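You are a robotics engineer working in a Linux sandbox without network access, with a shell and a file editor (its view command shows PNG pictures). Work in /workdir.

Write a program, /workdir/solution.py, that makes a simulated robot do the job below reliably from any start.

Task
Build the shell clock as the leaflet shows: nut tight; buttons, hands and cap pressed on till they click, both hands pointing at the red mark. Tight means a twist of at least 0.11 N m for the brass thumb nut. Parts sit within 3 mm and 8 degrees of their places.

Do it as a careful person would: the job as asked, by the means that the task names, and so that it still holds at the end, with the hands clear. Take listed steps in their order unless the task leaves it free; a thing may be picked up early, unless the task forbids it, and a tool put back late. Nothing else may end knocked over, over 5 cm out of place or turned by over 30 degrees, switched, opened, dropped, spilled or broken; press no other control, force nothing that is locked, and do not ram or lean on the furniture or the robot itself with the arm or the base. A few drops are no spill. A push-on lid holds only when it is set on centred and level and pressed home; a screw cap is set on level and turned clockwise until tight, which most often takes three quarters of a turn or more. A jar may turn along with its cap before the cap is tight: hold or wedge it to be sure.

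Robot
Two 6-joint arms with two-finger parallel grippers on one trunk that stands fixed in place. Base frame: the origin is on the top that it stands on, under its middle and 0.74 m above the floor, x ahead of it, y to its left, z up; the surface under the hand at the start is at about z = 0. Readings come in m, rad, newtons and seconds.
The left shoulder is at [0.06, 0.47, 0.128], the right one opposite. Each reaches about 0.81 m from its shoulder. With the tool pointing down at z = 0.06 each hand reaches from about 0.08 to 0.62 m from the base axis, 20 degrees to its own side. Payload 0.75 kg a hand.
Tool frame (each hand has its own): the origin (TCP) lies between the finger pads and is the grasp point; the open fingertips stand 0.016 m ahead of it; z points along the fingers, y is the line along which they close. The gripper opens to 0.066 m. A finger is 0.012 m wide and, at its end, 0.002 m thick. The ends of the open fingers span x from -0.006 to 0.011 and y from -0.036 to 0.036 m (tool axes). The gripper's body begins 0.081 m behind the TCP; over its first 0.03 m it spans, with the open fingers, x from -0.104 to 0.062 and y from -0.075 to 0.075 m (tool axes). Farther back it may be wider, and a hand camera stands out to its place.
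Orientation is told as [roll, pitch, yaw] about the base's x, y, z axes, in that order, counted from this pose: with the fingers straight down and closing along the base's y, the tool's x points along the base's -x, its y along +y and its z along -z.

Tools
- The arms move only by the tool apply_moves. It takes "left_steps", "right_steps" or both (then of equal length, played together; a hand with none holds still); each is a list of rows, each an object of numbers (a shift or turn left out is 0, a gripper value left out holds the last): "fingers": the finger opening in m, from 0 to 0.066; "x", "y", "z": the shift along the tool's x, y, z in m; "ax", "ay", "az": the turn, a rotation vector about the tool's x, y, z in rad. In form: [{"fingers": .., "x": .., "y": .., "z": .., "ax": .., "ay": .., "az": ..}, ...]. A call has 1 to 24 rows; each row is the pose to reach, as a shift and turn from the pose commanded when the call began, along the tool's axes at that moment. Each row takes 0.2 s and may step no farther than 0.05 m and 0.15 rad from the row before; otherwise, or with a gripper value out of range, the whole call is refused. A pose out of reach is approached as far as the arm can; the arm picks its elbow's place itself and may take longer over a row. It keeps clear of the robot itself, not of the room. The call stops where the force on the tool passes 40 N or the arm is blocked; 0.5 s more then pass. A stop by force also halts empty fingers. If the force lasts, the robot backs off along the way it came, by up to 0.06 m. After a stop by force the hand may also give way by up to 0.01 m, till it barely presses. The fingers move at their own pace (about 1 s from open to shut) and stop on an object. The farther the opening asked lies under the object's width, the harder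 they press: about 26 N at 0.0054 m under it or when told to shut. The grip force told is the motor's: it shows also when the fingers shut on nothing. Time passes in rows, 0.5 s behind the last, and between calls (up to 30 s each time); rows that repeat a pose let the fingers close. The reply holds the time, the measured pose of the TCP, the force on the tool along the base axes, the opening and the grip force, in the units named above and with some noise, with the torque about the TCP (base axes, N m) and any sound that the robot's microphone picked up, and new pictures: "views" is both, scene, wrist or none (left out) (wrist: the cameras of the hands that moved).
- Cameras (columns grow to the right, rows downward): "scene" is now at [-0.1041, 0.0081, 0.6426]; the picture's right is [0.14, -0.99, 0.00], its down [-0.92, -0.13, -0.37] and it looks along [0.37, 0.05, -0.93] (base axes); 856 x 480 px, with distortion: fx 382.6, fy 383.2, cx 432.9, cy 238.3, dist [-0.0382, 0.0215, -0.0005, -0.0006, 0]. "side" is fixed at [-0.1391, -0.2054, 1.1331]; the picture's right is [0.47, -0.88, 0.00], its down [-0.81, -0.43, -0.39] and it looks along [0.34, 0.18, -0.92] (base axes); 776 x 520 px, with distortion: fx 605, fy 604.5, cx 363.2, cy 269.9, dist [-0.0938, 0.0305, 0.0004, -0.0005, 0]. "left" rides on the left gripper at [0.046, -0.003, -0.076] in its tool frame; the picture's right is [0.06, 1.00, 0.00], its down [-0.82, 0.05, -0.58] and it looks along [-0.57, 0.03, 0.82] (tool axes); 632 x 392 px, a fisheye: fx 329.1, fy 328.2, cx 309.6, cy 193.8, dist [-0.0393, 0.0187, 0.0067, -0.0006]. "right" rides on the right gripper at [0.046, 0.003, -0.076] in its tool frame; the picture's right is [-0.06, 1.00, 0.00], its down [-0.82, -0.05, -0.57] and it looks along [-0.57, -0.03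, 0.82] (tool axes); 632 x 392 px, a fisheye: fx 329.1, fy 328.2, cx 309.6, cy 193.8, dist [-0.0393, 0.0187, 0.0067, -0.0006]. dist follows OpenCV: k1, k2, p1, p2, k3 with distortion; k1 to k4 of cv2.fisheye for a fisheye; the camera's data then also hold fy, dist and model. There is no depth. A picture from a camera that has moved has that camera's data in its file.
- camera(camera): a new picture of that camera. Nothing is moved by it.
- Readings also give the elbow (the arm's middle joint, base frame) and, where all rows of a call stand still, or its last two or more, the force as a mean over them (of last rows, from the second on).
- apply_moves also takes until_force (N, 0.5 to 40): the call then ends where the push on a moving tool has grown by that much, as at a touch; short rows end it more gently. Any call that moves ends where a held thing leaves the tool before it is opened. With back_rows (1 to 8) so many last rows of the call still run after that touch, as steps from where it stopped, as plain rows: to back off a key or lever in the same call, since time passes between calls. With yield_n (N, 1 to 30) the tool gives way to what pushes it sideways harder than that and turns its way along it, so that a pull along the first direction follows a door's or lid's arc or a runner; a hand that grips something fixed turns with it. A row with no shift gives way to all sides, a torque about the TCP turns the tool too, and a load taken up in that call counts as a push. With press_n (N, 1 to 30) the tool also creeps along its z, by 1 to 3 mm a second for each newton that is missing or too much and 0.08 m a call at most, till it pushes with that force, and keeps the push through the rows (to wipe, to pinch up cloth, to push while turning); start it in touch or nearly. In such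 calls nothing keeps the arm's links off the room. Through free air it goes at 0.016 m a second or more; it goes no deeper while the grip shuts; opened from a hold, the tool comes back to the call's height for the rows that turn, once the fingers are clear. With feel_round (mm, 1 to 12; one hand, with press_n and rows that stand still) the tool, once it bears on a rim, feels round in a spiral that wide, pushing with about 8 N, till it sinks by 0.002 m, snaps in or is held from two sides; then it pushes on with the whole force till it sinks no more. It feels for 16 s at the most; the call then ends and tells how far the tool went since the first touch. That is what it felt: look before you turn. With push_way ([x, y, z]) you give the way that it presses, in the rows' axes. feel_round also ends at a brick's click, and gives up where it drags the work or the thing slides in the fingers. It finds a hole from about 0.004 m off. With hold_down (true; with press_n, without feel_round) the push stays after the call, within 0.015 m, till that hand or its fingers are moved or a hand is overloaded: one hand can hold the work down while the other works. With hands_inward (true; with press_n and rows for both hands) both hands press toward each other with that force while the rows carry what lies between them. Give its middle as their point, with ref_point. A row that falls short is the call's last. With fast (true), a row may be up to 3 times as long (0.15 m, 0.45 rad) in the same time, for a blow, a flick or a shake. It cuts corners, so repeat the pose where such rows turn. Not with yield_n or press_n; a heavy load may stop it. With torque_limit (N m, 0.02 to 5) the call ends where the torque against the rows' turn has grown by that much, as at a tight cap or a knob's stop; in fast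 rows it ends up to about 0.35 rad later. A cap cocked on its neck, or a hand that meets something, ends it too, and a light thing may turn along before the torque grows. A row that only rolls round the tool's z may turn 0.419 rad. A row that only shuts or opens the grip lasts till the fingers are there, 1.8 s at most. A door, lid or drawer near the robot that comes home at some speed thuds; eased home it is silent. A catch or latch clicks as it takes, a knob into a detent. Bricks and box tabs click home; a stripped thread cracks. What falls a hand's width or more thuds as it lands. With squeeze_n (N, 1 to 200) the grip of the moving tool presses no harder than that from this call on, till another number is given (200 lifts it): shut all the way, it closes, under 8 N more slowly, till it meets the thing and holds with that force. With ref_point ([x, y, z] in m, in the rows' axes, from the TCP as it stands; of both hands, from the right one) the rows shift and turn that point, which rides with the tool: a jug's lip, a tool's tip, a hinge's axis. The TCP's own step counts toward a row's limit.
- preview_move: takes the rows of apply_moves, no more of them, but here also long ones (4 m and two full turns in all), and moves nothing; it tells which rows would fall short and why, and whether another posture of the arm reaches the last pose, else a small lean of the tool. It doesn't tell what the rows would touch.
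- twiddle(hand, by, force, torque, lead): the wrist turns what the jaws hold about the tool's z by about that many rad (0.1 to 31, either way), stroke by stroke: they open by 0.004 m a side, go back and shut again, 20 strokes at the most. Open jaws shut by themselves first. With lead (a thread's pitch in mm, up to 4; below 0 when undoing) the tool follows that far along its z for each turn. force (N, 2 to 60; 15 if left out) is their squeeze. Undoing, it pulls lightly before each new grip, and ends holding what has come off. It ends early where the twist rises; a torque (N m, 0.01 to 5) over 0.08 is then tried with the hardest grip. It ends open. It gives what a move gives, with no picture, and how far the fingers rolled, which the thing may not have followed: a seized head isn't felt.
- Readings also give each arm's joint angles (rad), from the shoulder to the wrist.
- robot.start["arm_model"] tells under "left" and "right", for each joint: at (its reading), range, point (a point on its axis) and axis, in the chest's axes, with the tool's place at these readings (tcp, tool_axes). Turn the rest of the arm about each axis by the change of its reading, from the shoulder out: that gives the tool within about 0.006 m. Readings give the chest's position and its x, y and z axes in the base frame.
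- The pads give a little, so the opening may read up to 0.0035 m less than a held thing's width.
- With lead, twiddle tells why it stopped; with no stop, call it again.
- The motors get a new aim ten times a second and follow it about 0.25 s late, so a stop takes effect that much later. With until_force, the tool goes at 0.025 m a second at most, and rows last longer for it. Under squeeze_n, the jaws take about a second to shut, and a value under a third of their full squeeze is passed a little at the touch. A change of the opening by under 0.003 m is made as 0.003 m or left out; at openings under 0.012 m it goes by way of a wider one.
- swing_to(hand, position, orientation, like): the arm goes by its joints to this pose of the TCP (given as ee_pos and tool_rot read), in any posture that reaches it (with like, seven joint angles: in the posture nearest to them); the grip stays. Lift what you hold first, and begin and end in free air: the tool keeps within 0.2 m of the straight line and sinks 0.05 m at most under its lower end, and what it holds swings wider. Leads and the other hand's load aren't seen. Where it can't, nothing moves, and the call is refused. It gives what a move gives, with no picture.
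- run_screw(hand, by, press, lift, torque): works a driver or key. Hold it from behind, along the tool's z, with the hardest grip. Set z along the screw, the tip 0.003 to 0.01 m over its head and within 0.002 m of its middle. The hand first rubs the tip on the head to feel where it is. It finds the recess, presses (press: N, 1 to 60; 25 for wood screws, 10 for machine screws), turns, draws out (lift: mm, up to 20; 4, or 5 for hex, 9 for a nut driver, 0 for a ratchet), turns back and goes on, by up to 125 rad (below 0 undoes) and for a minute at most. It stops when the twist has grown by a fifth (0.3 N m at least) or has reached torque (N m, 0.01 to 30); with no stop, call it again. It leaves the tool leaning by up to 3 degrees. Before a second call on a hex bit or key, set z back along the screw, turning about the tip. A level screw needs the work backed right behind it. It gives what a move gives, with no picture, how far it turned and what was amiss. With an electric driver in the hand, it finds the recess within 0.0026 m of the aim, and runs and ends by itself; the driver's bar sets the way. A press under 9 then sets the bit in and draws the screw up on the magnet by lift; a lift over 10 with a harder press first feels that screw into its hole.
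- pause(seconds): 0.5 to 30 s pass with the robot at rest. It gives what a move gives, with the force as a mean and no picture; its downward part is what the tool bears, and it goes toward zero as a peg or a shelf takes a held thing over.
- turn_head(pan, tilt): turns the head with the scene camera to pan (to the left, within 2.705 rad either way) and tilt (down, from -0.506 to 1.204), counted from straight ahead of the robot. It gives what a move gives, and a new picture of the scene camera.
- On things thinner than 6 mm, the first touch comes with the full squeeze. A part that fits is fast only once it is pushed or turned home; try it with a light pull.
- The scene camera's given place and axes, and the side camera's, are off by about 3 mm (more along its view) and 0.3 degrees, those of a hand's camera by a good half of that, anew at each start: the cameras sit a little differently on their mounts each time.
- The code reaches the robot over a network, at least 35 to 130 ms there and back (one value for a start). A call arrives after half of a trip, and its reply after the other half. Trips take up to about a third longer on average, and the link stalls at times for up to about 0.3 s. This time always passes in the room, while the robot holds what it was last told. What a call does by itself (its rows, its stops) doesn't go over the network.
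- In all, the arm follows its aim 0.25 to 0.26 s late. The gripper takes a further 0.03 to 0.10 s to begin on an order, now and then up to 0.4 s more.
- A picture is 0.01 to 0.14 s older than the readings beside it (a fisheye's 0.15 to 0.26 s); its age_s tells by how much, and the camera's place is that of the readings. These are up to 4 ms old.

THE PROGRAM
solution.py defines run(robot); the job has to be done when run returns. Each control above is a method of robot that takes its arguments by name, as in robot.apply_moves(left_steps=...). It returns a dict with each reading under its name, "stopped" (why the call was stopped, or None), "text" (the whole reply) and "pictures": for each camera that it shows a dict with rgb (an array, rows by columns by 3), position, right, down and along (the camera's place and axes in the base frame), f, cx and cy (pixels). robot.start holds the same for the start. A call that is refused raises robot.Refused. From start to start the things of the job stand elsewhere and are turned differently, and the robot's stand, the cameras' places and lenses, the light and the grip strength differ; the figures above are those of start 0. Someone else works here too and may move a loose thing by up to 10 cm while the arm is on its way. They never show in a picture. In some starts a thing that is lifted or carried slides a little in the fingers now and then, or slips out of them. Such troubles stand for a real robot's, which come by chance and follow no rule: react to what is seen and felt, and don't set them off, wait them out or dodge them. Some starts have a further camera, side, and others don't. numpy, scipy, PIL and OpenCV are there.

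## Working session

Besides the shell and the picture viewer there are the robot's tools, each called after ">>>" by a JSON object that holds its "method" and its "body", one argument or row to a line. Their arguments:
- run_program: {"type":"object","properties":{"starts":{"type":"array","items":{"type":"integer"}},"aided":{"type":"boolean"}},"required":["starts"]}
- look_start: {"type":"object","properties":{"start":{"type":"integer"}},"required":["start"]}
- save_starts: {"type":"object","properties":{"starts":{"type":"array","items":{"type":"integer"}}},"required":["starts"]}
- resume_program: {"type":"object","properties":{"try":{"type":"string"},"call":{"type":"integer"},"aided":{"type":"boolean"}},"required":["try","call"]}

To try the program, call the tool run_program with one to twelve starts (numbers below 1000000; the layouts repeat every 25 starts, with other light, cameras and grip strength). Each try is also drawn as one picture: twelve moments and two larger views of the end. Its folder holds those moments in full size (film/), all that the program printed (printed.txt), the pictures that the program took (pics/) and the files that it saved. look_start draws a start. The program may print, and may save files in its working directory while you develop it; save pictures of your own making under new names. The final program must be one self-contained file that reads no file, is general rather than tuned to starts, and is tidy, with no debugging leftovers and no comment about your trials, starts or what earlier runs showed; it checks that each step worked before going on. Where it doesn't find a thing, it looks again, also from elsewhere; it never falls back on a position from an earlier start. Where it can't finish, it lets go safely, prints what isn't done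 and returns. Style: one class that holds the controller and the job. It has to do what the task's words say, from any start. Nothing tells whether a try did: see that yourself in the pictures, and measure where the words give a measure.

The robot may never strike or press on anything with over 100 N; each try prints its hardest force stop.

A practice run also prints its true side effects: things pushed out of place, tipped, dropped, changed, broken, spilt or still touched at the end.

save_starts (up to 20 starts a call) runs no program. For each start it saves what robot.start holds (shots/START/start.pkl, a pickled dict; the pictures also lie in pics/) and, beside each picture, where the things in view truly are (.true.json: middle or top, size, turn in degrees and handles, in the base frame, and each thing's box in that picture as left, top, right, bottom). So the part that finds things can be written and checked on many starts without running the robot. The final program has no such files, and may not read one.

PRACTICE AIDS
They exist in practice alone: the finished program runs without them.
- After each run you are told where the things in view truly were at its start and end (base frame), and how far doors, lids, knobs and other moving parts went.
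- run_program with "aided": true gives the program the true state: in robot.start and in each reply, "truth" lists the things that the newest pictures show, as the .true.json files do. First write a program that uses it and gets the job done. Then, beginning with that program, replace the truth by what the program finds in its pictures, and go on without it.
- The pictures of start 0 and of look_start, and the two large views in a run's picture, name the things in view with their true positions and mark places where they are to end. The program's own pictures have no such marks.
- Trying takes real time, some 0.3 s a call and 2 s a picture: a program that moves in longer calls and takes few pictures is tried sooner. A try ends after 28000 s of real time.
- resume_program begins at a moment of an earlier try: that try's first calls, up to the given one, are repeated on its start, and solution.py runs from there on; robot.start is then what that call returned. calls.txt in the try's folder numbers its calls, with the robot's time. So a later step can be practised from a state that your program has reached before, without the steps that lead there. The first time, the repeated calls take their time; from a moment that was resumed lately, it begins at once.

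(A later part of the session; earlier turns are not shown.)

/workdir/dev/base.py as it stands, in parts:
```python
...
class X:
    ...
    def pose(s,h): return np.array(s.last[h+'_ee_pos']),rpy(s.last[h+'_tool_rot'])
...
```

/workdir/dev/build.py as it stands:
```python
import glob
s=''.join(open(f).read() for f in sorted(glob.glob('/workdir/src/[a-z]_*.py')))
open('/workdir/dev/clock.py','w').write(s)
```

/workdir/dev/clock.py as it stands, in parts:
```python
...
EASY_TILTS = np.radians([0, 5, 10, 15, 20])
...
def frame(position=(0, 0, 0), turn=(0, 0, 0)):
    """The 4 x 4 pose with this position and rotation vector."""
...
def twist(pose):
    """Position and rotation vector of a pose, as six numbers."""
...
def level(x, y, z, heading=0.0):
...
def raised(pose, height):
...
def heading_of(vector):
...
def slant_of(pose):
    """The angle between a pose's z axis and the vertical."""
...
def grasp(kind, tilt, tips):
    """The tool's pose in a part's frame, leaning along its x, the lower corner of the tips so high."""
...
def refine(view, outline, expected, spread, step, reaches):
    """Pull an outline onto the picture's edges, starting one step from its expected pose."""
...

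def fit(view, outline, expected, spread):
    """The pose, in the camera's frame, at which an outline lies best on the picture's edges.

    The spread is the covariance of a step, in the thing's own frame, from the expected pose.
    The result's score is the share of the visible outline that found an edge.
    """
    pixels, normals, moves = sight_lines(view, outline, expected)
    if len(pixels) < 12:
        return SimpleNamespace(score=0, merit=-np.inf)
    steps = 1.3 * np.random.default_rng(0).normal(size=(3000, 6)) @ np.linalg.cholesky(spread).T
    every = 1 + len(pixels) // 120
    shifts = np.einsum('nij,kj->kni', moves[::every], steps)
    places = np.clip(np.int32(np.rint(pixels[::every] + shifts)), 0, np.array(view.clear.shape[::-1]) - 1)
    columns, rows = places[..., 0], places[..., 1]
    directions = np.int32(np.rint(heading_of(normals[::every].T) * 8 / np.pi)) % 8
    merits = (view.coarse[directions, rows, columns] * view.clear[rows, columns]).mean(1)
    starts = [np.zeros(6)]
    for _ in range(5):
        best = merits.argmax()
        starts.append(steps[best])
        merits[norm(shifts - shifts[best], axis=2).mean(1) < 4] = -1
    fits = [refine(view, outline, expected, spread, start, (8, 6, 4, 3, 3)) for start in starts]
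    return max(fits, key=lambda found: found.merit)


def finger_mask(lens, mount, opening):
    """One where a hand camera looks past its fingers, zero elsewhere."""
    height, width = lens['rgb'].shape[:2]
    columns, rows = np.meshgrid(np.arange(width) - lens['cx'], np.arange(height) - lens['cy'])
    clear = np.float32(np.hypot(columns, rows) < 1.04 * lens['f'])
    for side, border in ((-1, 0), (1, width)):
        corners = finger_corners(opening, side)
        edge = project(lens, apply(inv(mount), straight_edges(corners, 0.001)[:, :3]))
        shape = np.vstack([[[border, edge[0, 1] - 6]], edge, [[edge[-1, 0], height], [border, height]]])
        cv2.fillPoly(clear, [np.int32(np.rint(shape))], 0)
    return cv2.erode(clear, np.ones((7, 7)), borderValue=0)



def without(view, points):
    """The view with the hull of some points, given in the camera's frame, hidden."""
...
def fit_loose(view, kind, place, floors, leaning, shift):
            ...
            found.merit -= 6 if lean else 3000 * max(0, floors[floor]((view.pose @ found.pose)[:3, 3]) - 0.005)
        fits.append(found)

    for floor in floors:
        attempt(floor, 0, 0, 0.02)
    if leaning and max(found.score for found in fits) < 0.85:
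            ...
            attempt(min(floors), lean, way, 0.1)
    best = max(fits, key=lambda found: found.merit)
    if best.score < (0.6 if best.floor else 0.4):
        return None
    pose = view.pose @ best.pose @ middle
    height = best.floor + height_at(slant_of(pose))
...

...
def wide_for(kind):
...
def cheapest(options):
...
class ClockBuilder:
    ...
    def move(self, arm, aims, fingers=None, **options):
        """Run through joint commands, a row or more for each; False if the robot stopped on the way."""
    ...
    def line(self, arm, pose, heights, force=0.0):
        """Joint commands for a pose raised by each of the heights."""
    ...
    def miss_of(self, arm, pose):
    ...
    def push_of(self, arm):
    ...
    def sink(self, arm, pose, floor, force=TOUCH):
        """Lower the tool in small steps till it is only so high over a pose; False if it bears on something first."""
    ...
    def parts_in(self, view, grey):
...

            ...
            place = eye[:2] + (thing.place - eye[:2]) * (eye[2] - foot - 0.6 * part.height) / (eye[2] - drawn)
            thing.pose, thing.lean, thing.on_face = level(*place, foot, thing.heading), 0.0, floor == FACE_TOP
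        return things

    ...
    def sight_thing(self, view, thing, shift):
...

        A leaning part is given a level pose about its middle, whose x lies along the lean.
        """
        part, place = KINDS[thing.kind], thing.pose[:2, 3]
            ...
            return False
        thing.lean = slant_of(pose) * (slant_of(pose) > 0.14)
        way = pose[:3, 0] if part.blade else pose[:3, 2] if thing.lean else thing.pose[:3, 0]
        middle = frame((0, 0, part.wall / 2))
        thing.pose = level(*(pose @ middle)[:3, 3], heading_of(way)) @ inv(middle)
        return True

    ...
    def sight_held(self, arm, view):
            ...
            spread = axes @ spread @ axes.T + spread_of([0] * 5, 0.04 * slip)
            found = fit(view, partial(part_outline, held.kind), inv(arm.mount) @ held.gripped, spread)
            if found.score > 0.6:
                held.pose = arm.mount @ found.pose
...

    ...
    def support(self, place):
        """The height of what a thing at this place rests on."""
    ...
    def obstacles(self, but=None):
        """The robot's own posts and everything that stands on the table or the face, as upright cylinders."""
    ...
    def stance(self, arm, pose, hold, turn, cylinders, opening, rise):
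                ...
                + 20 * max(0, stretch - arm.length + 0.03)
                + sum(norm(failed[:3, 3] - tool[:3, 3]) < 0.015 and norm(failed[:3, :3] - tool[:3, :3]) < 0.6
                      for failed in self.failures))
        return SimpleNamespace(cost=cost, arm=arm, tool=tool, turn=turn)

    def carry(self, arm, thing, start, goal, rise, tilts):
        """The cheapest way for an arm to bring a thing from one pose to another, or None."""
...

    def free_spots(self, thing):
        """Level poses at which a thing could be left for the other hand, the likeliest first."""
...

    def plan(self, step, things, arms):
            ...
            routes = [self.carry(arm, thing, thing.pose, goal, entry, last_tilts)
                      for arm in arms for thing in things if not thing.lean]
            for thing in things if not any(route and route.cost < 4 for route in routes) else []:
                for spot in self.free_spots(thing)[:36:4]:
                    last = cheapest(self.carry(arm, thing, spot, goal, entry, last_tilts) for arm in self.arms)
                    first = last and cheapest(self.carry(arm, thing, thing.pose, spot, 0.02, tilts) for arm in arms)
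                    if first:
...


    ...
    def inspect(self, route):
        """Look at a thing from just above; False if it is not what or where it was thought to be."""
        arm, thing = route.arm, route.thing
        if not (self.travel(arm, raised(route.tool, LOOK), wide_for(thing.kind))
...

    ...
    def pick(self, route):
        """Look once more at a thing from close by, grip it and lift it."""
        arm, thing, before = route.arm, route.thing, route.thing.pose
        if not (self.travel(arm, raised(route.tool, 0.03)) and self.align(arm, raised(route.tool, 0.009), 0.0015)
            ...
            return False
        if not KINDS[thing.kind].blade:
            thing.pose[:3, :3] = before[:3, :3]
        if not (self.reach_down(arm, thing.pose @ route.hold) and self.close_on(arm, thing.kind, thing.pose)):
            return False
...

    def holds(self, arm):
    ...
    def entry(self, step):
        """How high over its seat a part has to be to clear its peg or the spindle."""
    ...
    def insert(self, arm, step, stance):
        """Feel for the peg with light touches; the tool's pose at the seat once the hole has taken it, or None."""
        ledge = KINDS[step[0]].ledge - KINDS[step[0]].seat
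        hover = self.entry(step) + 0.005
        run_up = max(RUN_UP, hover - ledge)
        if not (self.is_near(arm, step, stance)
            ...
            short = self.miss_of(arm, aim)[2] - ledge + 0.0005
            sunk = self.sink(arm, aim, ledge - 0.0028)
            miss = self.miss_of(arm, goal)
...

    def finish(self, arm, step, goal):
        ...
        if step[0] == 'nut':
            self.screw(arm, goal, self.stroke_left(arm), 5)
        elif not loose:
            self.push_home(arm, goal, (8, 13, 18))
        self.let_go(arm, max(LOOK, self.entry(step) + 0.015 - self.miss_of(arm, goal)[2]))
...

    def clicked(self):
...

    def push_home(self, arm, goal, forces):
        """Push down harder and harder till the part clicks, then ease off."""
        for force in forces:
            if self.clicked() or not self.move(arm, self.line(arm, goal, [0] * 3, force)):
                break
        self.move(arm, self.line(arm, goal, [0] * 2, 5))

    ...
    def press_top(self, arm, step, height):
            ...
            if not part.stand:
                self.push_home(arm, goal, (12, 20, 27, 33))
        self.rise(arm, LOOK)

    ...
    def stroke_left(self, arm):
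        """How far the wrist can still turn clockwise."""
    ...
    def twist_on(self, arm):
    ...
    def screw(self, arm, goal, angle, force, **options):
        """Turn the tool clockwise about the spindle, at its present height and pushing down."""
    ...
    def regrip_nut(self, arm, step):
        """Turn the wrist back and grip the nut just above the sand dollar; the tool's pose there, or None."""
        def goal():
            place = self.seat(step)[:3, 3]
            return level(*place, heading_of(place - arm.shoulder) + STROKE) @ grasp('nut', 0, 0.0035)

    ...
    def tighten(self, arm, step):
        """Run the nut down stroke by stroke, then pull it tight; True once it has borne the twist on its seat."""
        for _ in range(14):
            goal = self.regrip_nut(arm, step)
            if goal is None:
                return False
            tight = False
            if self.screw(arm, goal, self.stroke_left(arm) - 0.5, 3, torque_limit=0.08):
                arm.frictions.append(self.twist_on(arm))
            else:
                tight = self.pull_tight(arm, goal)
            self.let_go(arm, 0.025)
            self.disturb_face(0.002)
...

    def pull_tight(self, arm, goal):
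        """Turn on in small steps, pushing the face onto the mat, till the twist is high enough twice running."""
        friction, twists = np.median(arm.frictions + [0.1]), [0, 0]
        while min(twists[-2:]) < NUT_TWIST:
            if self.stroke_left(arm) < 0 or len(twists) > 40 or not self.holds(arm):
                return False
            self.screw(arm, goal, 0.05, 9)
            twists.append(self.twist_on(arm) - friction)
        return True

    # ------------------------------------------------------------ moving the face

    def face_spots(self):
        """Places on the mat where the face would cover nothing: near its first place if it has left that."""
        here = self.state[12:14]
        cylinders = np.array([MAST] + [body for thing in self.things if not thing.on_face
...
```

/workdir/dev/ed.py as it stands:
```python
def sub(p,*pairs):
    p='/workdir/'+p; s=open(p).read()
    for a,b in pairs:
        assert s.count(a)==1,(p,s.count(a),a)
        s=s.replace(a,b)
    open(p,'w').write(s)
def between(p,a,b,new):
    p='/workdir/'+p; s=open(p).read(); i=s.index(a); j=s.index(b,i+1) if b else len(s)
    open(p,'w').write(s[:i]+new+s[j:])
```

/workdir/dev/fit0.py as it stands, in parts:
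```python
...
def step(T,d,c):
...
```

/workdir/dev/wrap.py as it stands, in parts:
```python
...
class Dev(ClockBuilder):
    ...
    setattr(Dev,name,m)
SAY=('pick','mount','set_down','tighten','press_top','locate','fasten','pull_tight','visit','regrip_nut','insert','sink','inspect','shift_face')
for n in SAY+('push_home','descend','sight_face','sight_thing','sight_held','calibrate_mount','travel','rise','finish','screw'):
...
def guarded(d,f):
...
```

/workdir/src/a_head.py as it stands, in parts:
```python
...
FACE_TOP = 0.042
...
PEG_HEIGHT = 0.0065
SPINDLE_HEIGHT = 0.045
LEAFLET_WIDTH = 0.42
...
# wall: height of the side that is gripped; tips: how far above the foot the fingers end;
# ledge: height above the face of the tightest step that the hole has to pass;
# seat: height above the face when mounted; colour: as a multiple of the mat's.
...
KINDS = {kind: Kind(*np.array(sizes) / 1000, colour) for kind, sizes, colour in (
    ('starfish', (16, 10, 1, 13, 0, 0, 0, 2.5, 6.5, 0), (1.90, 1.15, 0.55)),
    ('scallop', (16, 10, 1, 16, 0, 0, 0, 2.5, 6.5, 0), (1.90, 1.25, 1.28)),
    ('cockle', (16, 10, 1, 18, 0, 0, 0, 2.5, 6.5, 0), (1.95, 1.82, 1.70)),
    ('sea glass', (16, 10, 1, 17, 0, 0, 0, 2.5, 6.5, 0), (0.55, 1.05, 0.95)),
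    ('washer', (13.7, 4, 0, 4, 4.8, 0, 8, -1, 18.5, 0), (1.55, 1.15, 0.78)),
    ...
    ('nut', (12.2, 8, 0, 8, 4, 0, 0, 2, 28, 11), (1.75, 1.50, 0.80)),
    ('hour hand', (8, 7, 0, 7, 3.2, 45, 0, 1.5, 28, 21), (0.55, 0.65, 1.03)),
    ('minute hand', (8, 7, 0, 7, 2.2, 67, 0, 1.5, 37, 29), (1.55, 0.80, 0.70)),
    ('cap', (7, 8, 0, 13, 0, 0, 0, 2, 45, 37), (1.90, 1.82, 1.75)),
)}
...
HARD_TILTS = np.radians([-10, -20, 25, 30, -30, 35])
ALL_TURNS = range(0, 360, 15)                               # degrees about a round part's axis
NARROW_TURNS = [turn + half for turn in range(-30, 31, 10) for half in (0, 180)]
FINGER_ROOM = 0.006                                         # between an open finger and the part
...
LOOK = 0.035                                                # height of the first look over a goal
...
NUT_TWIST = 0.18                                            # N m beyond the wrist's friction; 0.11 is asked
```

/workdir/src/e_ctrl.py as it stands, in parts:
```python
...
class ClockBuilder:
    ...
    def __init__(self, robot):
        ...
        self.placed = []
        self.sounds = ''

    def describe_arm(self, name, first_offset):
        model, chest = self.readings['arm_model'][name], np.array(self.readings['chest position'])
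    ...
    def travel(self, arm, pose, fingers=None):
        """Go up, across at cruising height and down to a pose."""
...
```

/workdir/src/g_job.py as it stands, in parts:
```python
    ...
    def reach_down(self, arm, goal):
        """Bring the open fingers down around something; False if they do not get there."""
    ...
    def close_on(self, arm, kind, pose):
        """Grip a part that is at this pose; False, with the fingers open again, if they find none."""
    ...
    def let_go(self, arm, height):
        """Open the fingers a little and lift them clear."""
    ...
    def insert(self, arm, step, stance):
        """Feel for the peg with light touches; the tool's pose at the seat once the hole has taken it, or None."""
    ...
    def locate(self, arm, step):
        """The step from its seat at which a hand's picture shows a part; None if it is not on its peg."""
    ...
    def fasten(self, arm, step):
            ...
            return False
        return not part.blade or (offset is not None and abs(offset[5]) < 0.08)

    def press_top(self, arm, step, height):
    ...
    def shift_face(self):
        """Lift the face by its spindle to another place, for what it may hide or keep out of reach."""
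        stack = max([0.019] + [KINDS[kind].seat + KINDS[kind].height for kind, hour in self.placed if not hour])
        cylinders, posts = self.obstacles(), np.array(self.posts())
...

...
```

```bash
cd /workdir/dev; cat > e1.py <<'E'
from ed import *
sub('src/a_head.py',
("SPINDLE_HEIGHT = 0.045","SPINDLE_HEIGHT = 0.046"),
("('hour hand', (8, 7, 0, 7, 3.2, 45, 0, 1.5, 28, 21)","('hour hand', (8, 7, 0, 7, 3.2, 45, 0, 1.5, 29, 22)"),
("('minute hand', (8, 7, 0, 7, 2.2, 67, 0, 1.5, 37, 29)","('minute hand', (8, 7, 0, 7, 2.2, 67, 0, 1.5, 47, 31)"),
("('cap', (7, 8, 0, 13, 0, 0, 0, 2, 45, 37)","('cap', (7, 8, 0, 13, 0, 0, 0, 2, 46, 38.5)"),
("# ledge: height above the face of the tightest step that the hole has to pass;","# ledge: height above the face of the first tight step that the hole has to pass;"),
)
sub('src/e_ctrl.py',
("thing.pose, thing.lean, thing.on_face = level(*place, foot, thing.heading), 0.0, floor == FACE_TOP",
 "thing.pose, thing.lean, thing.on_face = level(*place, foot, thing.heading), None, floor == FACE_TOP"))
sub('src/f_plan.py',
("""        A leaning part is given a level pose about its middle, whose x lies along the lean.
""","""        A leaning part is given a level pose about its middle, and the turn at which it leans.
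"""),
("""        thing.lean = slant_of(pose) * (slant_of(pose) > 0.14)
        way = pose[:3, 0] if part.blade else pose[:3, 2] if thing.lean else thing.pose[:3, 0]
        middle = frame((0, 0, part.wall / 2))
        thing.pose = level(*(pose @ middle)[:3, 3], heading_of(way)) @ inv(middle)
""","""        heading, middle = heading_of((pose if part.blade else thing.pose)[:3, 0]), frame((0, 0, part.wall / 2))
        thing.lean = np.degrees(heading_of(pose[:3, 2]) - heading) if slant_of(pose) > 0.14 else None
        thing.pose = level(*(pose @ middle)[:3, 3], heading) @ inv(middle)
"""),
("""            found = fit(view, partial(part_outline, held.kind), inv(arm.mount) @ held.gripped, spread)
""","""            turns = (0, -0.25, 0.25, -0.5, 0.5) if slip > 1 and KINDS[held.kind].blade else (0,)
            found = best_of(fit(view, partial(part_outline, held.kind),
                                inv(arm.mount) @ held.gripped @ level(0, 0, 0, turn), spread) for turn in turns)
"""),
("""                + sum(norm(failed""","""                + 2 * sum(norm(failed"""),
("""                      for failed in self.failures))""","""                          for failed in self.failures))"""),
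("if not thing.lean]","if thing.lean is None]"),
("route.cost < 4 for","route.cost < 2.5 for"),
("self.carry(arm, thing, thing.pose, spot, 0.02, tilts)","self.carry(arm, thing, thing.pose, spot, 0.02, tilts, True)"),
)
between('src/f_plan.py',"    def carry(self","    def free_spots",'''    def carry(self, arm, thing, start, goal, rise, tilts, passing=False):
        """The cheapest way for an arm to bring a thing from one pose to another, or None.

        A clock hand is gripped along its blade, unless it is only passed on to a free spot;
        a leaning part is gripped along the line that it leans about.
        """
        part, cylinders, best = KINDS[thing.kind], self.obstacles(but=thing), None
        lean = thing.lean if passing else None
        turns = NARROW_TURNS + lean if lean is not None else NARROW_TURNS if part.blade and not passing else ALL_TURNS
        lowest = part.tips if start[2, 3] > self.support(start[:2, 3]) + 0.004 else max(part.tips, 0.0005)

        def stance(pose, tilt, turn, height):
            across = part.blade and lean is None and abs(np.sin(np.radians(turn))) > 0.55
            hold = grasp(thing.kind, tilt, lowest + (0.0015 if across else 0))
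            return self.stance(arm, pose, hold, turn, cylinders, wide_for(thing.kind), height)

        for tilt in tilts:
            if best is not None and best.cost < 3 * abs(tilt):
                continue
            takes = [stance(start, tilt, turn, LOOK) for turn in turns]
            if not any(takes):
                continue
            if part.blade:
                pairs = [(take, stance(goal, tilt, take.turn, rise)) for take in takes if take]
            else:
                pairs = [(cheapest(takes), cheapest(stance(goal, tilt, turn, rise) for turn in ALL_TURNS))]
            for take, put in pairs:
                if put:
                    askew = abs(np.sin(np.radians(take.turn - (lean or 0)))) if part.blade or lean is not None else 0
                    best = cheapest([best, SimpleNamespace(
                        cost=take.cost + put.cost + 3 * abs(tilt) + askew, arm=arm, thing=thing,
                        tool=take.tool, hold=inv(start) @ take.tool, spot=None)])
        return best

''')
sub('src/a_head.py',
("ALL_TURNS = range(0, 360, 15) ","ALL_TURNS = np.arange(0, 360, 15)"+""),
("NARROW_TURNS = [turn + half for turn in range(-30, 31, 10) for half in (0, 180)]","NARROW_TURNS = np.r_[-30:31:10, 150:211:10]"))
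sub('src/c_vision.py',
("""    fits = [refine(view, outline, expected, spread, start, (8, 6, 4, 3, 3)) for start in starts]
    return max(fits, key=lambda found: found.merit)
""","""    return best_of(refine(view, outline, expected, spread, start, (8, 6, 4, 3, 3)) for start in starts)
"""),
("def fit(view,","def best_of(fits):\n    return max(fits, key=lambda found: found.merit)\n\n\ndef fit(view,"),
("best = max(fits, key=lambda found: found.merit)\n    if best.score <","best = best_of(fits)\n    if best.score <"),
("borderValue=0)\n\n\n\n","borderValue=0)\n\n\n"))
sub('src/g_job.py',
("arm, thing, before = route.arm, route.thing, route.thing.pose","arm, thing = route.arm, route.thing"),
("""        if not KINDS[thing.kind].blade:
            thing.pose[:3, :3] = before[:3, :3]
""",""),
("""        ledge = KINDS[step[0]].ledge - KINDS[step[0]].seat
        hover = self.entry(step) + 0.005
""","""        part = KINDS[step[0]]
        ledge, hover = part.ledge - part.seat, self.entry(step) + 0.005
"""),
("sunk = self.sink(arm, aim, ledge - 0.0028)","sunk = self.sink(arm, aim, 0.0042 if part.blade else ledge - 0.0028)"),
("self.screw(arm, goal, self.stroke_left(arm), 5)","self.screw(arm, goal, self.stroke_left(arm), 3)"),
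("self.push_home(arm, goal, (8, 13, 18))","self.push_home(arm, goal, 18)"),
("self.push_home(arm, goal, (12, 20, 27, 33))","self.push_home(arm, goal, 30)"),
("""    def push_home(self, arm, goal, forces):
        \"\"\"Push down harder and harder till the part clicks, then ease off.\"\"\"
        for force in forces:
            if self.clicked() or not self.move(arm, self.line(arm, goal, [0] * 3, force)):
""","""    def push_home(self, arm, goal, limit):
        \"\"\"Push down harder and harder till the part clicks or the force is at its limit, then ease off.\"\"\"
        for force in np.arange(9, limit + 12, 4):
            if self.clicked() or self.push_of(arm) > limit or not self.move(arm, self.line(arm, goal, [0] * 3, force)):
"""),
("""        best = max(fits, key=lambda found: found.merit)
        offset = twist(inv(seat) @ view.pose @ best.pose) if best.score > 0.5 else None
        return offset if offset is not None and norm(offset[:2]) < 0.004 else None
""","""        best = best_of(fits)
        offset = twist(inv(seat) @ view.pose @ best.pose) if best.score > 0.5 else None
        return offset if offset is not None and norm(offset[:2]) < 0.004 and offset[2] > -0.004 else None
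"""),
("grasp('nut', 0, 0.0035)","grasp('nut', 0, 0.0045)"),
("""        for _ in range(14):
            goal = self.regrip_nut(arm, step)
            if goal is None:
                return False
            tight = False
            if self.screw(arm, goal, self.stroke_left(arm) - 0.5, 3, torque_limit=0.08):
                arm.frictions.append(self.twist_on(arm))
            else:
                tight = self.pull_tight(arm, goal)
""","""        for _ in range(16):
            goal = self.regrip_nut(arm, step)
            if goal is None:
                return False
            free = self.screw(arm, goal, self.stroke_left(arm) - 0.5, 0, torque_limit=0.08) and self.twist_on(arm) < 0.2
            if free:
                arm.frictions.append(self.twist_on(arm))
            tight = not free and self.pull_tight(arm, goal)
"""),
("""        \"\"\"Turn on in small steps, pushing the face onto the mat, till the twist is high enough twice running.\"\"\"
        friction, twists = np.median(arm.frictions + [0.1]), [0, 0]
        while min(twists[-2:]) < NUT_TWIST:
            if self.stroke_left(arm) < 0 or len(twists) > 40 or not self.holds(arm):
                return False
            self.screw(arm, goal, 0.05, 9)
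            twists.append(self.twist_on(arm) - friction)
        return True
""","""        \"\"\"Turn on in small steps, pushing the face onto the mat, till the twist is high enough twice running.

        The twist counts only while the fingertips are clear of the sand dollar.
        \"\"\"
        friction, twists = np.median(arm.frictions + [0.1]), [0]
        while self.holds(arm) and self.miss_of(arm, goal)[2] > -0.0032:
            if min(twists[-2:]) > NUT_TWIST:
                return True
            if self.stroke_left(arm) < 0 or len(twists) > 8:
                break
            self.screw(arm, goal, 0.06, 7)
            twists.append(self.twist_on(arm) - friction)
        return False
"""),
)
E
python e1.py && python build.py && grep -n "lean" clock.py | head -40; cat p1.py | head -40
```

```text
6:leaning only as far as the reach demands, and is passed over the table to the other arm
157:    """The tool's pose in a part's frame, leaning along its x, the lower corner of the tips so high."""
425:def fit_loose(view, kind, place, floors, leaning, shift):
426:    """Fit a part that lies about so far from a pose, level on one of some floors or perhaps leaning.
435:    def height_at(lean):
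436:        return part.radius * np.sin(lean) + part.wall / 2 * abs(np.cos(lean))
438:    def attempt(floor, lean, way, tilt):
439:        pose = level(*place[:2, 3], floor + height_at(lean), heading_of(place[:3, 0]))
440:        pose = pose @ frame(turn=(lean * np.cos(way), lean * np.sin(way), 0)) @ inv(middle)
441:        spread = spread_of(shift, shift, 0.0012 + 0.01 * lean, tilt, tilt, 20 * shift)
445:            found.merit -= 6 if lean else 3000 * max(0, floors[floor]((view.pose @ found.pose)[:3, 3]) - 0.005)
450:    if leaning and max(found.score for found in fits) < 0.85:
451:        for lean, way in product((0.3, 0.65), np.arange(8) * np.pi / 4):
452:            attempt(min(floors), lean, way, 0.1)
950:            thing.pose, thing.lean, thing.on_face = level(*place, foot, thing.heading), None, floor == FACE_TOP
988:        A leaning part is given a level pose about its middle, and the turn at which it leans.
1004:        thing.lean = np.degrees(heading_of(pose[:3, 2]) - heading) if slant_of(pose) > 0.14 else None
1127:        a leaning part is gripped along the line that it leans about.
1130:        lean = thing.lean if passing else None
1131:        turns = NARROW_TURNS + lean if lean is not None else NARROW_TURNS if part.blade and not passing else ALL_TURNS
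1135:            across = part.blade and lean is None and abs(np.sin(np.radians(turn))) > 0.55
1151:                    askew = abs(np.sin(np.radians(take.turn - (lean or 0)))) if part.blade or lean is not None else 0
1178:                      for arm in arms for thing in things if thing.lean is None]
from ov import *
import time
for s in map(int,sys.argv[1:]):
    st=pickle.load(open(f'../shots/{s}/start.pkl','rb'))
    c=ClockBuilder(SimpleNamespace(start=st,camera=lambda camera:{**st,'text':''}))
    for a in c.arms: a.parked=True
    c.survey(); out=[]; T=time.time()
    for step in STEPS:
        things=[t for t in c.things if t.kind==step[0] and not c.covered(t)]
        t=time.time(); r=c.plan(step,things,c.arms)
        if r is None: out.append('%s%s:%s'%(step[0][:3],step[1] or '','NONE%s'%np.round(things[0].place,2) if things else 'unseen'))
        elif r.spot is not None or r.cost>3: out.append('%s%s:%.0f%s'%(step[0][:3],step[1] or '',r.cost,'r'*(r.spot is not None)))
        if r: c.things=[x for x in c.things if x is not r.thing]
        c.placed.append(step)
    print(s,np.round(c.state[12:],2),'%.0fs'%(time.time()-T),' '.join(out),flush=True)
```

```bash
cd /workdir/dev; cat > e2.py <<'E'
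from ed import *
sub('src/g_job.py',
("""        return not part.blade or (offset is not None and abs(offset[5]) < 0.08)
""","""        if part.blade and offset is not None and abs(offset[5]) > 0.06:
            self.turn_hand(arm, step, offset[5])
            offset = self.locate(arm, step)
        return not part.blade or (offset is not None and abs(offset[5]) < 0.08)

    def turn_hand(self, arm, step, error):
        \"\"\"Grip a clock hand that points so far past the red mark by its hub, and turn it back.\"\"\"
        kind, seat, cylinders = step[0], self.seat(step), self.obstacles()
        pose, opening = seat @ level(0, 0, 0, error), wide_for(kind)
        for tilt in EASY_TILTS:
            hold = grasp(kind, tilt, 0.003)
            stance = cheapest(self.stance(arm, pose, hold, turn, cylinders, opening, LOOK) for turn in ALL_TURNS
                              if self.stance(arm, seat, hold, turn, cylinders, opening, LOOK))
            if stance is not None:
                if (self.travel(arm, raised(stance.tool, LOOK), opening) and self.reach_down(arm, stance.tool)
                        and self.close_on(arm, kind, pose)):
                    self.screw(arm, stance.tool, error, 0)
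                    self.let_go(arm, LOOK)
                return
"""),
("""        stack = max([0.019]""","""        self.shifts += 1
        if self.shifts > 5:
            return False
        stack = max([0.019]"""),
)
sub('src/e_ctrl.py',("        self.sounds = ''\n","        self.sounds = ''\n        self.shifts = 0\n"))
E
python e2.py && python build.py && sed -i "s/'press_top','locate'/'press_top','turn_hand','locate'/" wrap.py && (python p1.py 0 7 14 20 24 & python p1.py 1 3 8 16 18; wait)
cat > /workdir/solution.py <<'E'
import sys; sys.path.insert(0,'/workdir/dev')
from wrap import *
def run(robot):
    d=Dev(robot)
    guarded(d,d.build)
E
```

```text
0 [0.19 0.02 1.57] 4s 
1 [ 0.35  0.04 -0.01] 6s nut:3r
7 [ 0.3  -0.01  0.  ] 5s 
3 [ 0.35 -0.05  0.01] 27s sta12:2r sca3:2r coc1:2r
14 [ 0.35 -0.18  1.48] 32s sta12:4 sca9:2r coc7:2r sea8:2r sea10:2r
8 [ 0.3  -0.01 -0.  ] 19s sca3:3r hou:3r
20 [ 0.32 -0.08  1.46] 29s sca6:2r coc5:2r coc7:2r nut:3r
24 [ 0.22 -0.    2.89] 8s sea10:3
16 [ 0.3  -0.06  0.03] 30s coc1:2r sea2:2r hou:4r
18 [ 0.35 -0.1  -0.01] 21s sta12:3r sca9:unseen coc11:3 sea4:2r
```

>>> {"method": "run_program", "body": {
  "starts": [25,32,39,49],
  "aided": true
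}}

```text
start 25: the program ran to its end; ended at 775 s after 398 calls; force stops 0; side effects: none; picture: runs/019_start25/film.png
truly, at the start (base frame, m): clock face middle [0.182, 0.026, 0.049], turned 0.0 degrees; cork washer middle [0.146, -0.206, 0.022], turned 90.0 degrees; drilled sand dollar middle [0.246, -0.206, 0.024], turned 90.0 degrees; starfish button middle [0.195, 0.343, 0.019], turned -175.0 degrees; scallop button middle [0.349, 0.351, 0.02], turned -116.0 degrees; scallop button middle [0.206, 0.174, 0.02], turned -90.0 degrees; scallop button middle [0.361, 0.174, 0.02], turned -90.0 degrees; cockle button middle [0.286, 0.174, 0.021], turned -90.0 degrees; cockle button middle [0.041, 0.238, 0.009], turned 135.0 degrees; cockle button middle [0.265, 0.3, 0.021], turned 21.0 degrees; cockle button middle [0.342, 0.247, 0.021], turned 27.0 degrees; sea glass button middle [0.031, 0.174, 0.009], turned 125.0 degrees; sea glass button middle [0.276, 0.359, 0.021], turned -16.0 degrees; sea glass button middle [0.206, 0.244, 0.021], turned -90.0 degrees; sea glass button middle [0.092, 0.354, 0.021], turned 146.0 degrees; brass thumb nut middle [0.327, -0.158, 0.016], turned 25.0 degrees
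truly, at the end (base frame, m): clock face middle [0.181, 0.031, 0.049], turned -2.0 degrees; cork washer middle [0.146, -0.206, 0.022], turned 90.0 degrees; drilled sand dollar middle [0.246, -0.206, 0.024], turned 90.0 degrees; starfish button middle [0.184, 0.12, 0.049], turned 139.0 degrees; scallop button middle [0.092, 0.034, 0.05], turned -88.0 degrees; scallop button middle [0.27, 0.029, 0.05], turned -92.0 degrees; scallop button middle [0.179, -0.058, 0.05], turned -90.0 degrees; cockle button middle [0.135, -0.045, 0.051], turned -107.0 degrees; cockle button middle [0.139, 0.109, 0.051], turned 174.0 degrees; cockle button middle [0.224, -0.047, 0.051], turned 34.0 degrees; cockle button middle [0.228, 0.107, 0.051], turned 25.0 degrees; sea glass button middle [0.259, 0.074, 0.051], turned 150.0 degrees; sea glass button middle [0.103, -0.011, 0.051], turned -2.0 degrees; sea glass button middle [0.257, -0.015, 0.051], turned -122.0 degrees; sea glass button middle [0.092, 0.354, 0.021], turned 146.0 degrees; brass thumb nut middle [0.327, -0.158, 0.016], turned 25.0 degrees
Not done: sea glass at 10
Not done: washer 
Not done: sand dollar 
Not done: nut 
Not done: hour hand 
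Not done: minute hand 
Not done: cap 
done 11 calls 398 t 775.3 cpu 93

start 32: the program ran to its end; ended at 1234 s after 641 calls; force stops 0; side effects: none; picture: runs/019_start32/film.png
truly, at the start (base frame, m): clock face middle [0.296, -0.006, 0.049], turned -90.0 degrees; cork washer middle [0.196, -0.206, 0.022], turned 90.0 degrees; drilled sand dollar middle [0.296, -0.206, 0.024], turned 90.0 degrees; starfish button middle [0.215, 0.327, 0.019], turned -65.0 degrees; scallop button middle [0.411, 0.36, 0.02], turned 128.0 degrees; scallop button middle [0.26, 0.202, 0.02], turned 164.0 degrees; scallop button middle [0.396, 0.2, 0.02], turned 98.0 degrees; cockle button middle [0.336, 0.174, 0.021], turned -90.0 degrees; cockle button middle [0.118, 0.257, 0.017], turned 158.0 degrees; cockle button middle [0.336, 0.244, 0.021], turned -90.0 degrees; cockle button middle [0.453, 0.251, 0.021], turned -92.0 degrees; sea glass button middle [0.139, 0.196, 0.021], turned 44.0 degrees; sea glass button middle [0.31, 0.351, 0.021], turned 30.0 degrees; sea glass button middle [0.256, 0.244, 0.021], turned -90.0 degrees; sea glass button middle [0.144, 0.356, 0.021], turned 149.0 degrees; brass thumb nut middle [0.397, -0.137, 0.016], turned -179.0 degrees
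truly, at the end (base frame, m): clock face middle [0.234, 0.147, 0.049], turned -90.0 degrees; cork washer middle [0.196, -0.206, 0.022], turned 90.0 degrees; drilled sand dollar middle [0.296, -0.206, 0.024], turned 90.0 degrees; starfish button middle [0.323, 0.147, 0.049], turned -51.0 degrees; scallop button middle [0.234, 0.236, 0.05], turned 84.0 degrees; scallop button middle [0.233, 0.058, 0.05], turned -166.0 degrees; scallop button middle [0.145, 0.148, 0.05], turned 52.0 degrees; cockle button middle [0.156, 0.103, 0.051], turned -120.0 degrees; cockle button middle [0.311, 0.191, 0.051], turned 123.0 degrees; cockle button middle [0.31, 0.102, 0.051], turned -105.0 degrees; cockle button middle [0.157, 0.192, 0.051], turned 163.0 degrees; sea glass button middle [0.188, 0.071, 0.051], turned 105.0 degrees; sea glass button middle [0.277, 0.07, 0.051], turned 44.0 degrees; sea glass button middle [0.19, 0.225, 0.051], turned -172.0 degrees; sea glass button middle [0.144, 0.356, 0.021], turned 149.0 degrees; brass thumb nut middle [0.397, -0.137, 0.016], turned -179.0 degrees
Not done: sea glass at 10
Not done: washer 
Not done: sand dollar 
Not done: nut 
Not done: hour hand 
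Not done: minute hand 
Not done: cap 
done 11 calls 641 t 1233.7 cpu 126

start 39: the program ran to its end; ended at 1665 s after 855 calls; force stops 0; side effects: none; picture: runs/019_start39/film.png
truly, at the start (base frame, m): clock face middle [0.344, -0.173, 0.049], turned -5.0 degrees; cork washer middle [0.246, -0.356, 0.022], turned 90.0 degrees; drilled sand dollar middle [0.346, -0.356, 0.024], turned 90.0 degrees; starfish button middle [0.326, 0.16, 0.019], turned 139.0 degrees; scallop button middle [0.472, 0.174, 0.02], turned -49.0 degrees; scallop button middle [0.295, 0.013, 0.02], turned 111.0 degrees; scallop button middle [0.464, 0.01, 0.02], turned 106.0 degrees; cockle button middle [0.398, 0.016, 0.021], turned -153.0 degrees; cockle button middle [0.214, 0.131, 0.021], turned 176.0 degrees; cockle button middle [0.386, 0.094, 0.021], turned -90.0 degrees; cockle button middle [0.437, 0.081, 0.021], turned 144.0 degrees; sea glass button middle [0.182, -0.04, 0.021], turned 29.0 degrees; sea glass button middle [0.398, 0.206, 0.021], turned -53.0 degrees; sea glass button middle [0.31, 0.092, 0.021], turned 11.0 degrees; sea glass button middle [0.195, 0.213, 0.021], turned 23.0 degrees; brass thumb nut middle [0.446, -0.356, 0.016], turned -90.0 degrees
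truly, at the end (base frame, m): clock face middle [0.333, -0.182, 0.049], turned -6.0 degrees; cork washer middle [0.332, -0.181, 0.044], turned 116.0 degrees; drilled sand dollar middle [0.332, -0.182, 0.049], turned 113.0 degrees; starfish button middle [0.342, -0.093, 0.049], turned 85.0 degrees; scallop button middle [0.244, -0.172, 0.05], turned -115.0 degrees; scallop button middle [0.421, -0.191, 0.05], turned 103.0 degrees; scallop button middle [0.323, -0.27, 0.05], turned 99.0 degrees; cockle button middle [0.385, -0.11, 0.051], turned 141.0 degrees; cockle button middle [0.369, -0.263, 0.051], turned 140.0 degrees; cockle button middle [0.297, -0.1, 0.051], turned -97.0 degrees; cockle button middle [0.28, -0.254, 0.051], turned 64.0 degrees; sea glass button middle [0.414, -0.146, 0.051], turned 68.0 degrees; sea glass button middle [0.261, -0.129, 0.051], turned -60.0 degrees; sea glass button middle [0.405, -0.234, 0.051], turned -11.0 degrees; sea glass button middle [0.251, -0.218, 0.051], turned -42.0 degrees; brass thumb nut middle [0.333, -0.182, 0.057], turned -94.0 degrees
done 18 calls 855 t 1665.3 cpu 140

start 49: the program ran to its end; ended at 1106 s after 562 calls; force stops 1, the hardest at 46 N; side effects: none; picture: runs/019_start49/film.png
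truly, at the start (base frame, m): clock face middle [0.222, -0.001, 0.049], turned 76.0 degrees; cork washer middle [0.146, -0.206, 0.022], turned 90.0 degrees; drilled sand dollar middle [0.246, -0.206, 0.024], turned 90.0 degrees; starfish button middle [0.172, 0.351, 0.019], turned 37.0 degrees; scallop button middle [0.415, 0.358, 0.02], turned 72.0 degrees; scallop button middle [0.201, 0.212, 0.02], turned 4.0 degrees; scallop button middle [0.327, 0.191, 0.02], turned -149.0 degrees; cockle button middle [0.252, 0.185, 0.021], turned -168.0 degrees; cockle button middle [0.079, 0.291, 0.021], turned 95.0 degrees; cockle button middle [0.31, 0.272, 0.021], turned -29.0 degrees; cockle button middle [0.398, 0.305, 0.021], turned -173.0 degrees; sea glass button middle [0.085, 0.207, 0.021], turned -131.0 degrees; sea glass button middle [0.286, 0.314, 0.021], turned -90.0 degrees; sea glass button middle [0.206, 0.244, 0.021], turned -90.0 degrees; sea glass button middle [0.112, 0.36, 0.021], turned -70.0 degrees; brass thumb nut middle [0.334, -0.223, 0.016], turned 92.0 degrees
truly, at the end (base frame, m): clock face middle [0.222, 0.003, 0.049], turned 74.0 degrees; cork washer middle [0.146, -0.206, 0.022], turned 90.0 degrees; drilled sand dollar middle [0.246, -0.206, 0.024], turned 90.0 degrees; starfish button middle [0.136, 0.028, 0.049], turned 48.0 degrees; scallop button middle [0.197, -0.082, 0.05], turned -153.0 degrees; scallop button middle [0.307, -0.021, 0.05], turned -26.0 degrees; scallop button middle [0.246, 0.089, 0.05], turned -166.0 degrees; cockle button middle [0.16, 0.067, 0.051], turned 176.0 degrees; cockle button middle [0.135, -0.018, 0.051], turned 124.0 degrees; cockle button middle [0.308, 0.025, 0.051], turned -46.0 degrees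; cockle button middle [0.284, -0.06, 0.051], turned 110.0 degrees; sea glass button middle [0.243, -0.083, 0.051], turned -87.0 degrees; sea glass button middle [0.285, 0.065, 0.051], turned -121.0 degrees; sea glass button middle [0.2, 0.09, 0.051], turned -49.0 degrees; sea glass button middle [0.112, 0.36, 0.021], turned -70.0 degrees; brass thumb nut middle [0.334, -0.223, 0.016], turned 92.0 degrees
Not done: sea glass at 10
Not done: washer 
Not done: sand dollar 
Not done: nut 
Not done: hour hand 
Not done: minute hand 
Not done: cap 
done 11 calls 560 t 1105.9 cpu 110
```

```bash
cd /workdir; for s in 25 32; do echo == $s; python dev/sm.py 019_start$s | grep -v "NOTE truth" | sed 's/insert@[0-9]*=p//g; s/ loc\[[^]]*\]/ loc/g' | cut -c1-330; done
```

```text
== 25

18 ('starfish', 12) t=32 left cost 0.0 at [198.6 346.7 12.0] turn -45 tilt 0 [0.0 -0.2 7.2]F2.3  <snap> loc => True
47 ('scallop', 3) t=89 left cost 0.0 at [207.7 177.8 12.0] turn -59 tilt 0 [-0.4 0.7 8.2]F0.7 [-0.5 -0.8 6.8]F1.5  <snap> loc => True
81 ('scallop', 6) t=143 left cost 0.1 at [365.5 177.8 12.0] turn -75 tilt 0 [1.0 0.0 6.5]F5.3  <snap> loc => True
116 ('scallop', 9) t=204 left cost 2.8 at [351.6 355.7 12.0] turn -14 tilt 0 [-0.5 -0.6 6.1]F1.5  <snap> loc => True
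146 ('cockle', 1) t=262 left cost 0.1 at [344.7 253.3 12.0] turn -30 tilt 0 [-0.3 0.4 7.2]F1.8  <snap> loc => True
176 ('cockle', 5) t=316 left cost 0.1 at [268.9 305.1 12.0] turn -45 tilt 0 [0.2 -0.2 7.9]F1.6  <snap> loc => True
211 ('cockle', 7) t=382 left cost 0.0 at [288.9 177.5 12.0] turn -45 tilt 0 [0.2 0.1 4.6]F1.5  <snap> loc => True
240 ('cockle', 11) t=434 left cost 0.1 at [40.3 241.9 0.0] turn -90 tilt 0 [0.3 -1.1 6.6]F2.2  <snap> loc => True
269 ('sea glass', 2) t=484 left cost 0.0 at [30.3 177.0 0.0] turn -90 tilt 0 [0.1 0.1 6.0]F2.2  <snap> loc => True
297 ('sea glass', 4) t=532 left cost 0.0 at [207.4 249.5 12.0] turn -59 tilt 0 [-0.1 0.2 5.9]F1.5  <snap> loc => True
328 ('sea glass', 8) t=588 left cost 1.4 at [277.3 363.3 12.0] turn -30 tilt 0 [-0.8 -0.3 6.1]F1.4  <snap> loc => True
359 ('sea glass', 10) t=650 left cost 1.6 at [93.6 359.3 12.0] turn -75 tilt 30 <left hand out of reach, approached as far as the arm > inspect@361=F => False
363 ('sea glass', 10) t=660 left cost 3.2 at [93.6 359.3 12.0] turn -45 tilt 30 <left hand out of reach, approached as far as the arm > inspect@365=F => False
367 ('sea glass', 10) t=671 left cost 3.6 at [93.6 359.3 12.0] turn -75 tilt 30 <left hand out of reach, approached as far as the arm > inspect@369=F => False
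371 ('sea glass', 10) t=684 left cost 4.5 at [93.6 359.3 12.0] turn -105 tilt 30 <left hand out of reach, approached as far as the arm > inspect@373=F => False
375 ('sea glass', 10) t=698 left cost 5.2 at [93.6 359.3 12.0] turn -45 tilt 30 <left hand out of reach, approached as far as the arm > inspect@377=F => False
379 ('sea glass', 10) t=710 left cost 5.6 at [93.6 359.3 12.0] turn -75 tilt 30 <left hand out of reach, approached as far as the arm > inspect@381=F => False
383 ('sea glass', 10) t=723 left cost 6.5 at [93.6 359.3 12.0] turn -105 tilt 30 <left hand out of reach, approached as far as the arm > inspect@385=F => False
387 ('sea glass', 10) t=736 left cost 7.2 at [93.6 359.3 12.0] turn -45 tilt 30 <left hand out of reach, approached as far as the arm > inspect@389=F => False
391 ('sea glass', 10) t=748 left cost 7.6 at [93.6 359.3 12.0] turn -75 tilt 30 <left hand out of reach, approached as far as the arm > inspect@393=F => False
395 ('sea glass', 10) t=761 left cost 8.5 at [93.6 359.3 12.0] turn -105 tilt 30 <left hand out of reach, approached as far as the arm > inspect@397=F => False
== 32

18 ('starfish', 12) t=33 left cost 2.2 at [216.6 330.6 12.0] turn -45 tilt 5 [0.9 -0.6 9.8]F1.8  <snap> loc => True
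55 ('scallop', 3) t=105 left cost 2.2 at [263.7 205.8 12.0] turn -59 tilt 15 [-0.5 0.7 7.0]F1.5 [-0.6 0.6 8.0]F-0.1  <snap> loc => True
98 ('scallop', 6) t=180 left cost 0.0 at [399.5 201.8 12.0] turn -30 tilt 0 [-0.7 -0.8 6.5]F1.4  <snap> locNone => True
128 ('scallop', 9) t=236 left cost 0.0 at [413.5 363.7 12.0] turn -14 tilt 0 [0.0 0.3 6.4]F2.4  <snap> loc => True
156 ('cockle', 1) t=287 left cost 2.3 at [338.7 247.3 12.0] turn -45 tilt 10 [0.6 -0.4 8.8]F0.2  <snap> loc => True
193 ('cockle', 5) t=356 left cost 0.0 at [338.7 177.5 12.0] turn -45 tilt 0 [0.1 0.1 6.8]F1.4  <snap> loc => True
226 ('cockle', 7) t=416 left cost 0.1 at [456.4 253.3 12.0] tilt 0 [0.4 0.1 6.8]F1.7  <snap> loc => True
260 ('cockle', 11) t=485 left cost 1.2 at [117.4 253.3 12.0] turn -75 tilt 0 inspect@263=F => False
265 ('cockle', 11) t=499 left cost 2.6 at [64.6 335.4 0.0] turn -90 tilt 20 [-1.6 -1.4 5.6]F0.7  loc <snap> press_top@306=N => True
309 ('sea glass', 2) t=604 left cost 2.9 at [311.2 351.3 12.0] turn -30 tilt 20 [0.7 0.2 9.8]F1.1 [-1.2 -0.4 6.7]F1.7  <snap> loc => True
351 ('sea glass', 4) t=703 left cost 0.5 at [143.5 195.6 12.0] turn -75 tilt 5 replan 0 spot [80.0 -100.0 0.0]  set_down@372=T => False
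375 ('sea glass', 4) t=750 right cost 0.1 at [81.1 -101.8 0.0] tilt 0 [-0.6 -0.4 5.6]F1.8  <snap> loc => True
405 ('sea glass', 8) t=808 left cost 0.1 at [257.3 245.5 12.0] turn -45 tilt 0 [1.2 0.2 6.7]F2.5  loc press_top@452=N fasten@452=F => False visit@456=l loc loc <snap> press_top@468=N => True
470 ('sea glass', 10) t=918 left cost 2.3 at [145.5 355.3 12.0] turn -59 tilt 20 inspect@473=F => False
475 ('sea glass', 10) t=932 left cost 2.3 at [145.5 355.3 12.0] turn -30 tilt 20 inspect@478=F => False
480 ('sea glass', 10) t=945 left cost 3.2 at [145.5 355.3 12.0] turn -90 tilt 30 inspect@483=F => False
485 ('sea glass', 10) t=967 None shift_face@512=T => False
514 ('sea glass', 10) t=1008 left cost 3.6 at [295.2 165.7 42.0] tilt 10 inspect@518=F => False
521 ('sea glass', 10) t=1035 None shift_face@546=T => False
548 ('sea glass', 10) t=1077 None shift_face@576=T => False
578 ('sea glass', 10) t=1123 left cost 3.7 at [175.4 165.7 42.0] tilt 5 inspect@582=F => False
585 ('sea glass', 10) t=1150 None shift_face@613=T => False
615 ('sea glass', 10) t=1193 None shift_face@640=T => False
```

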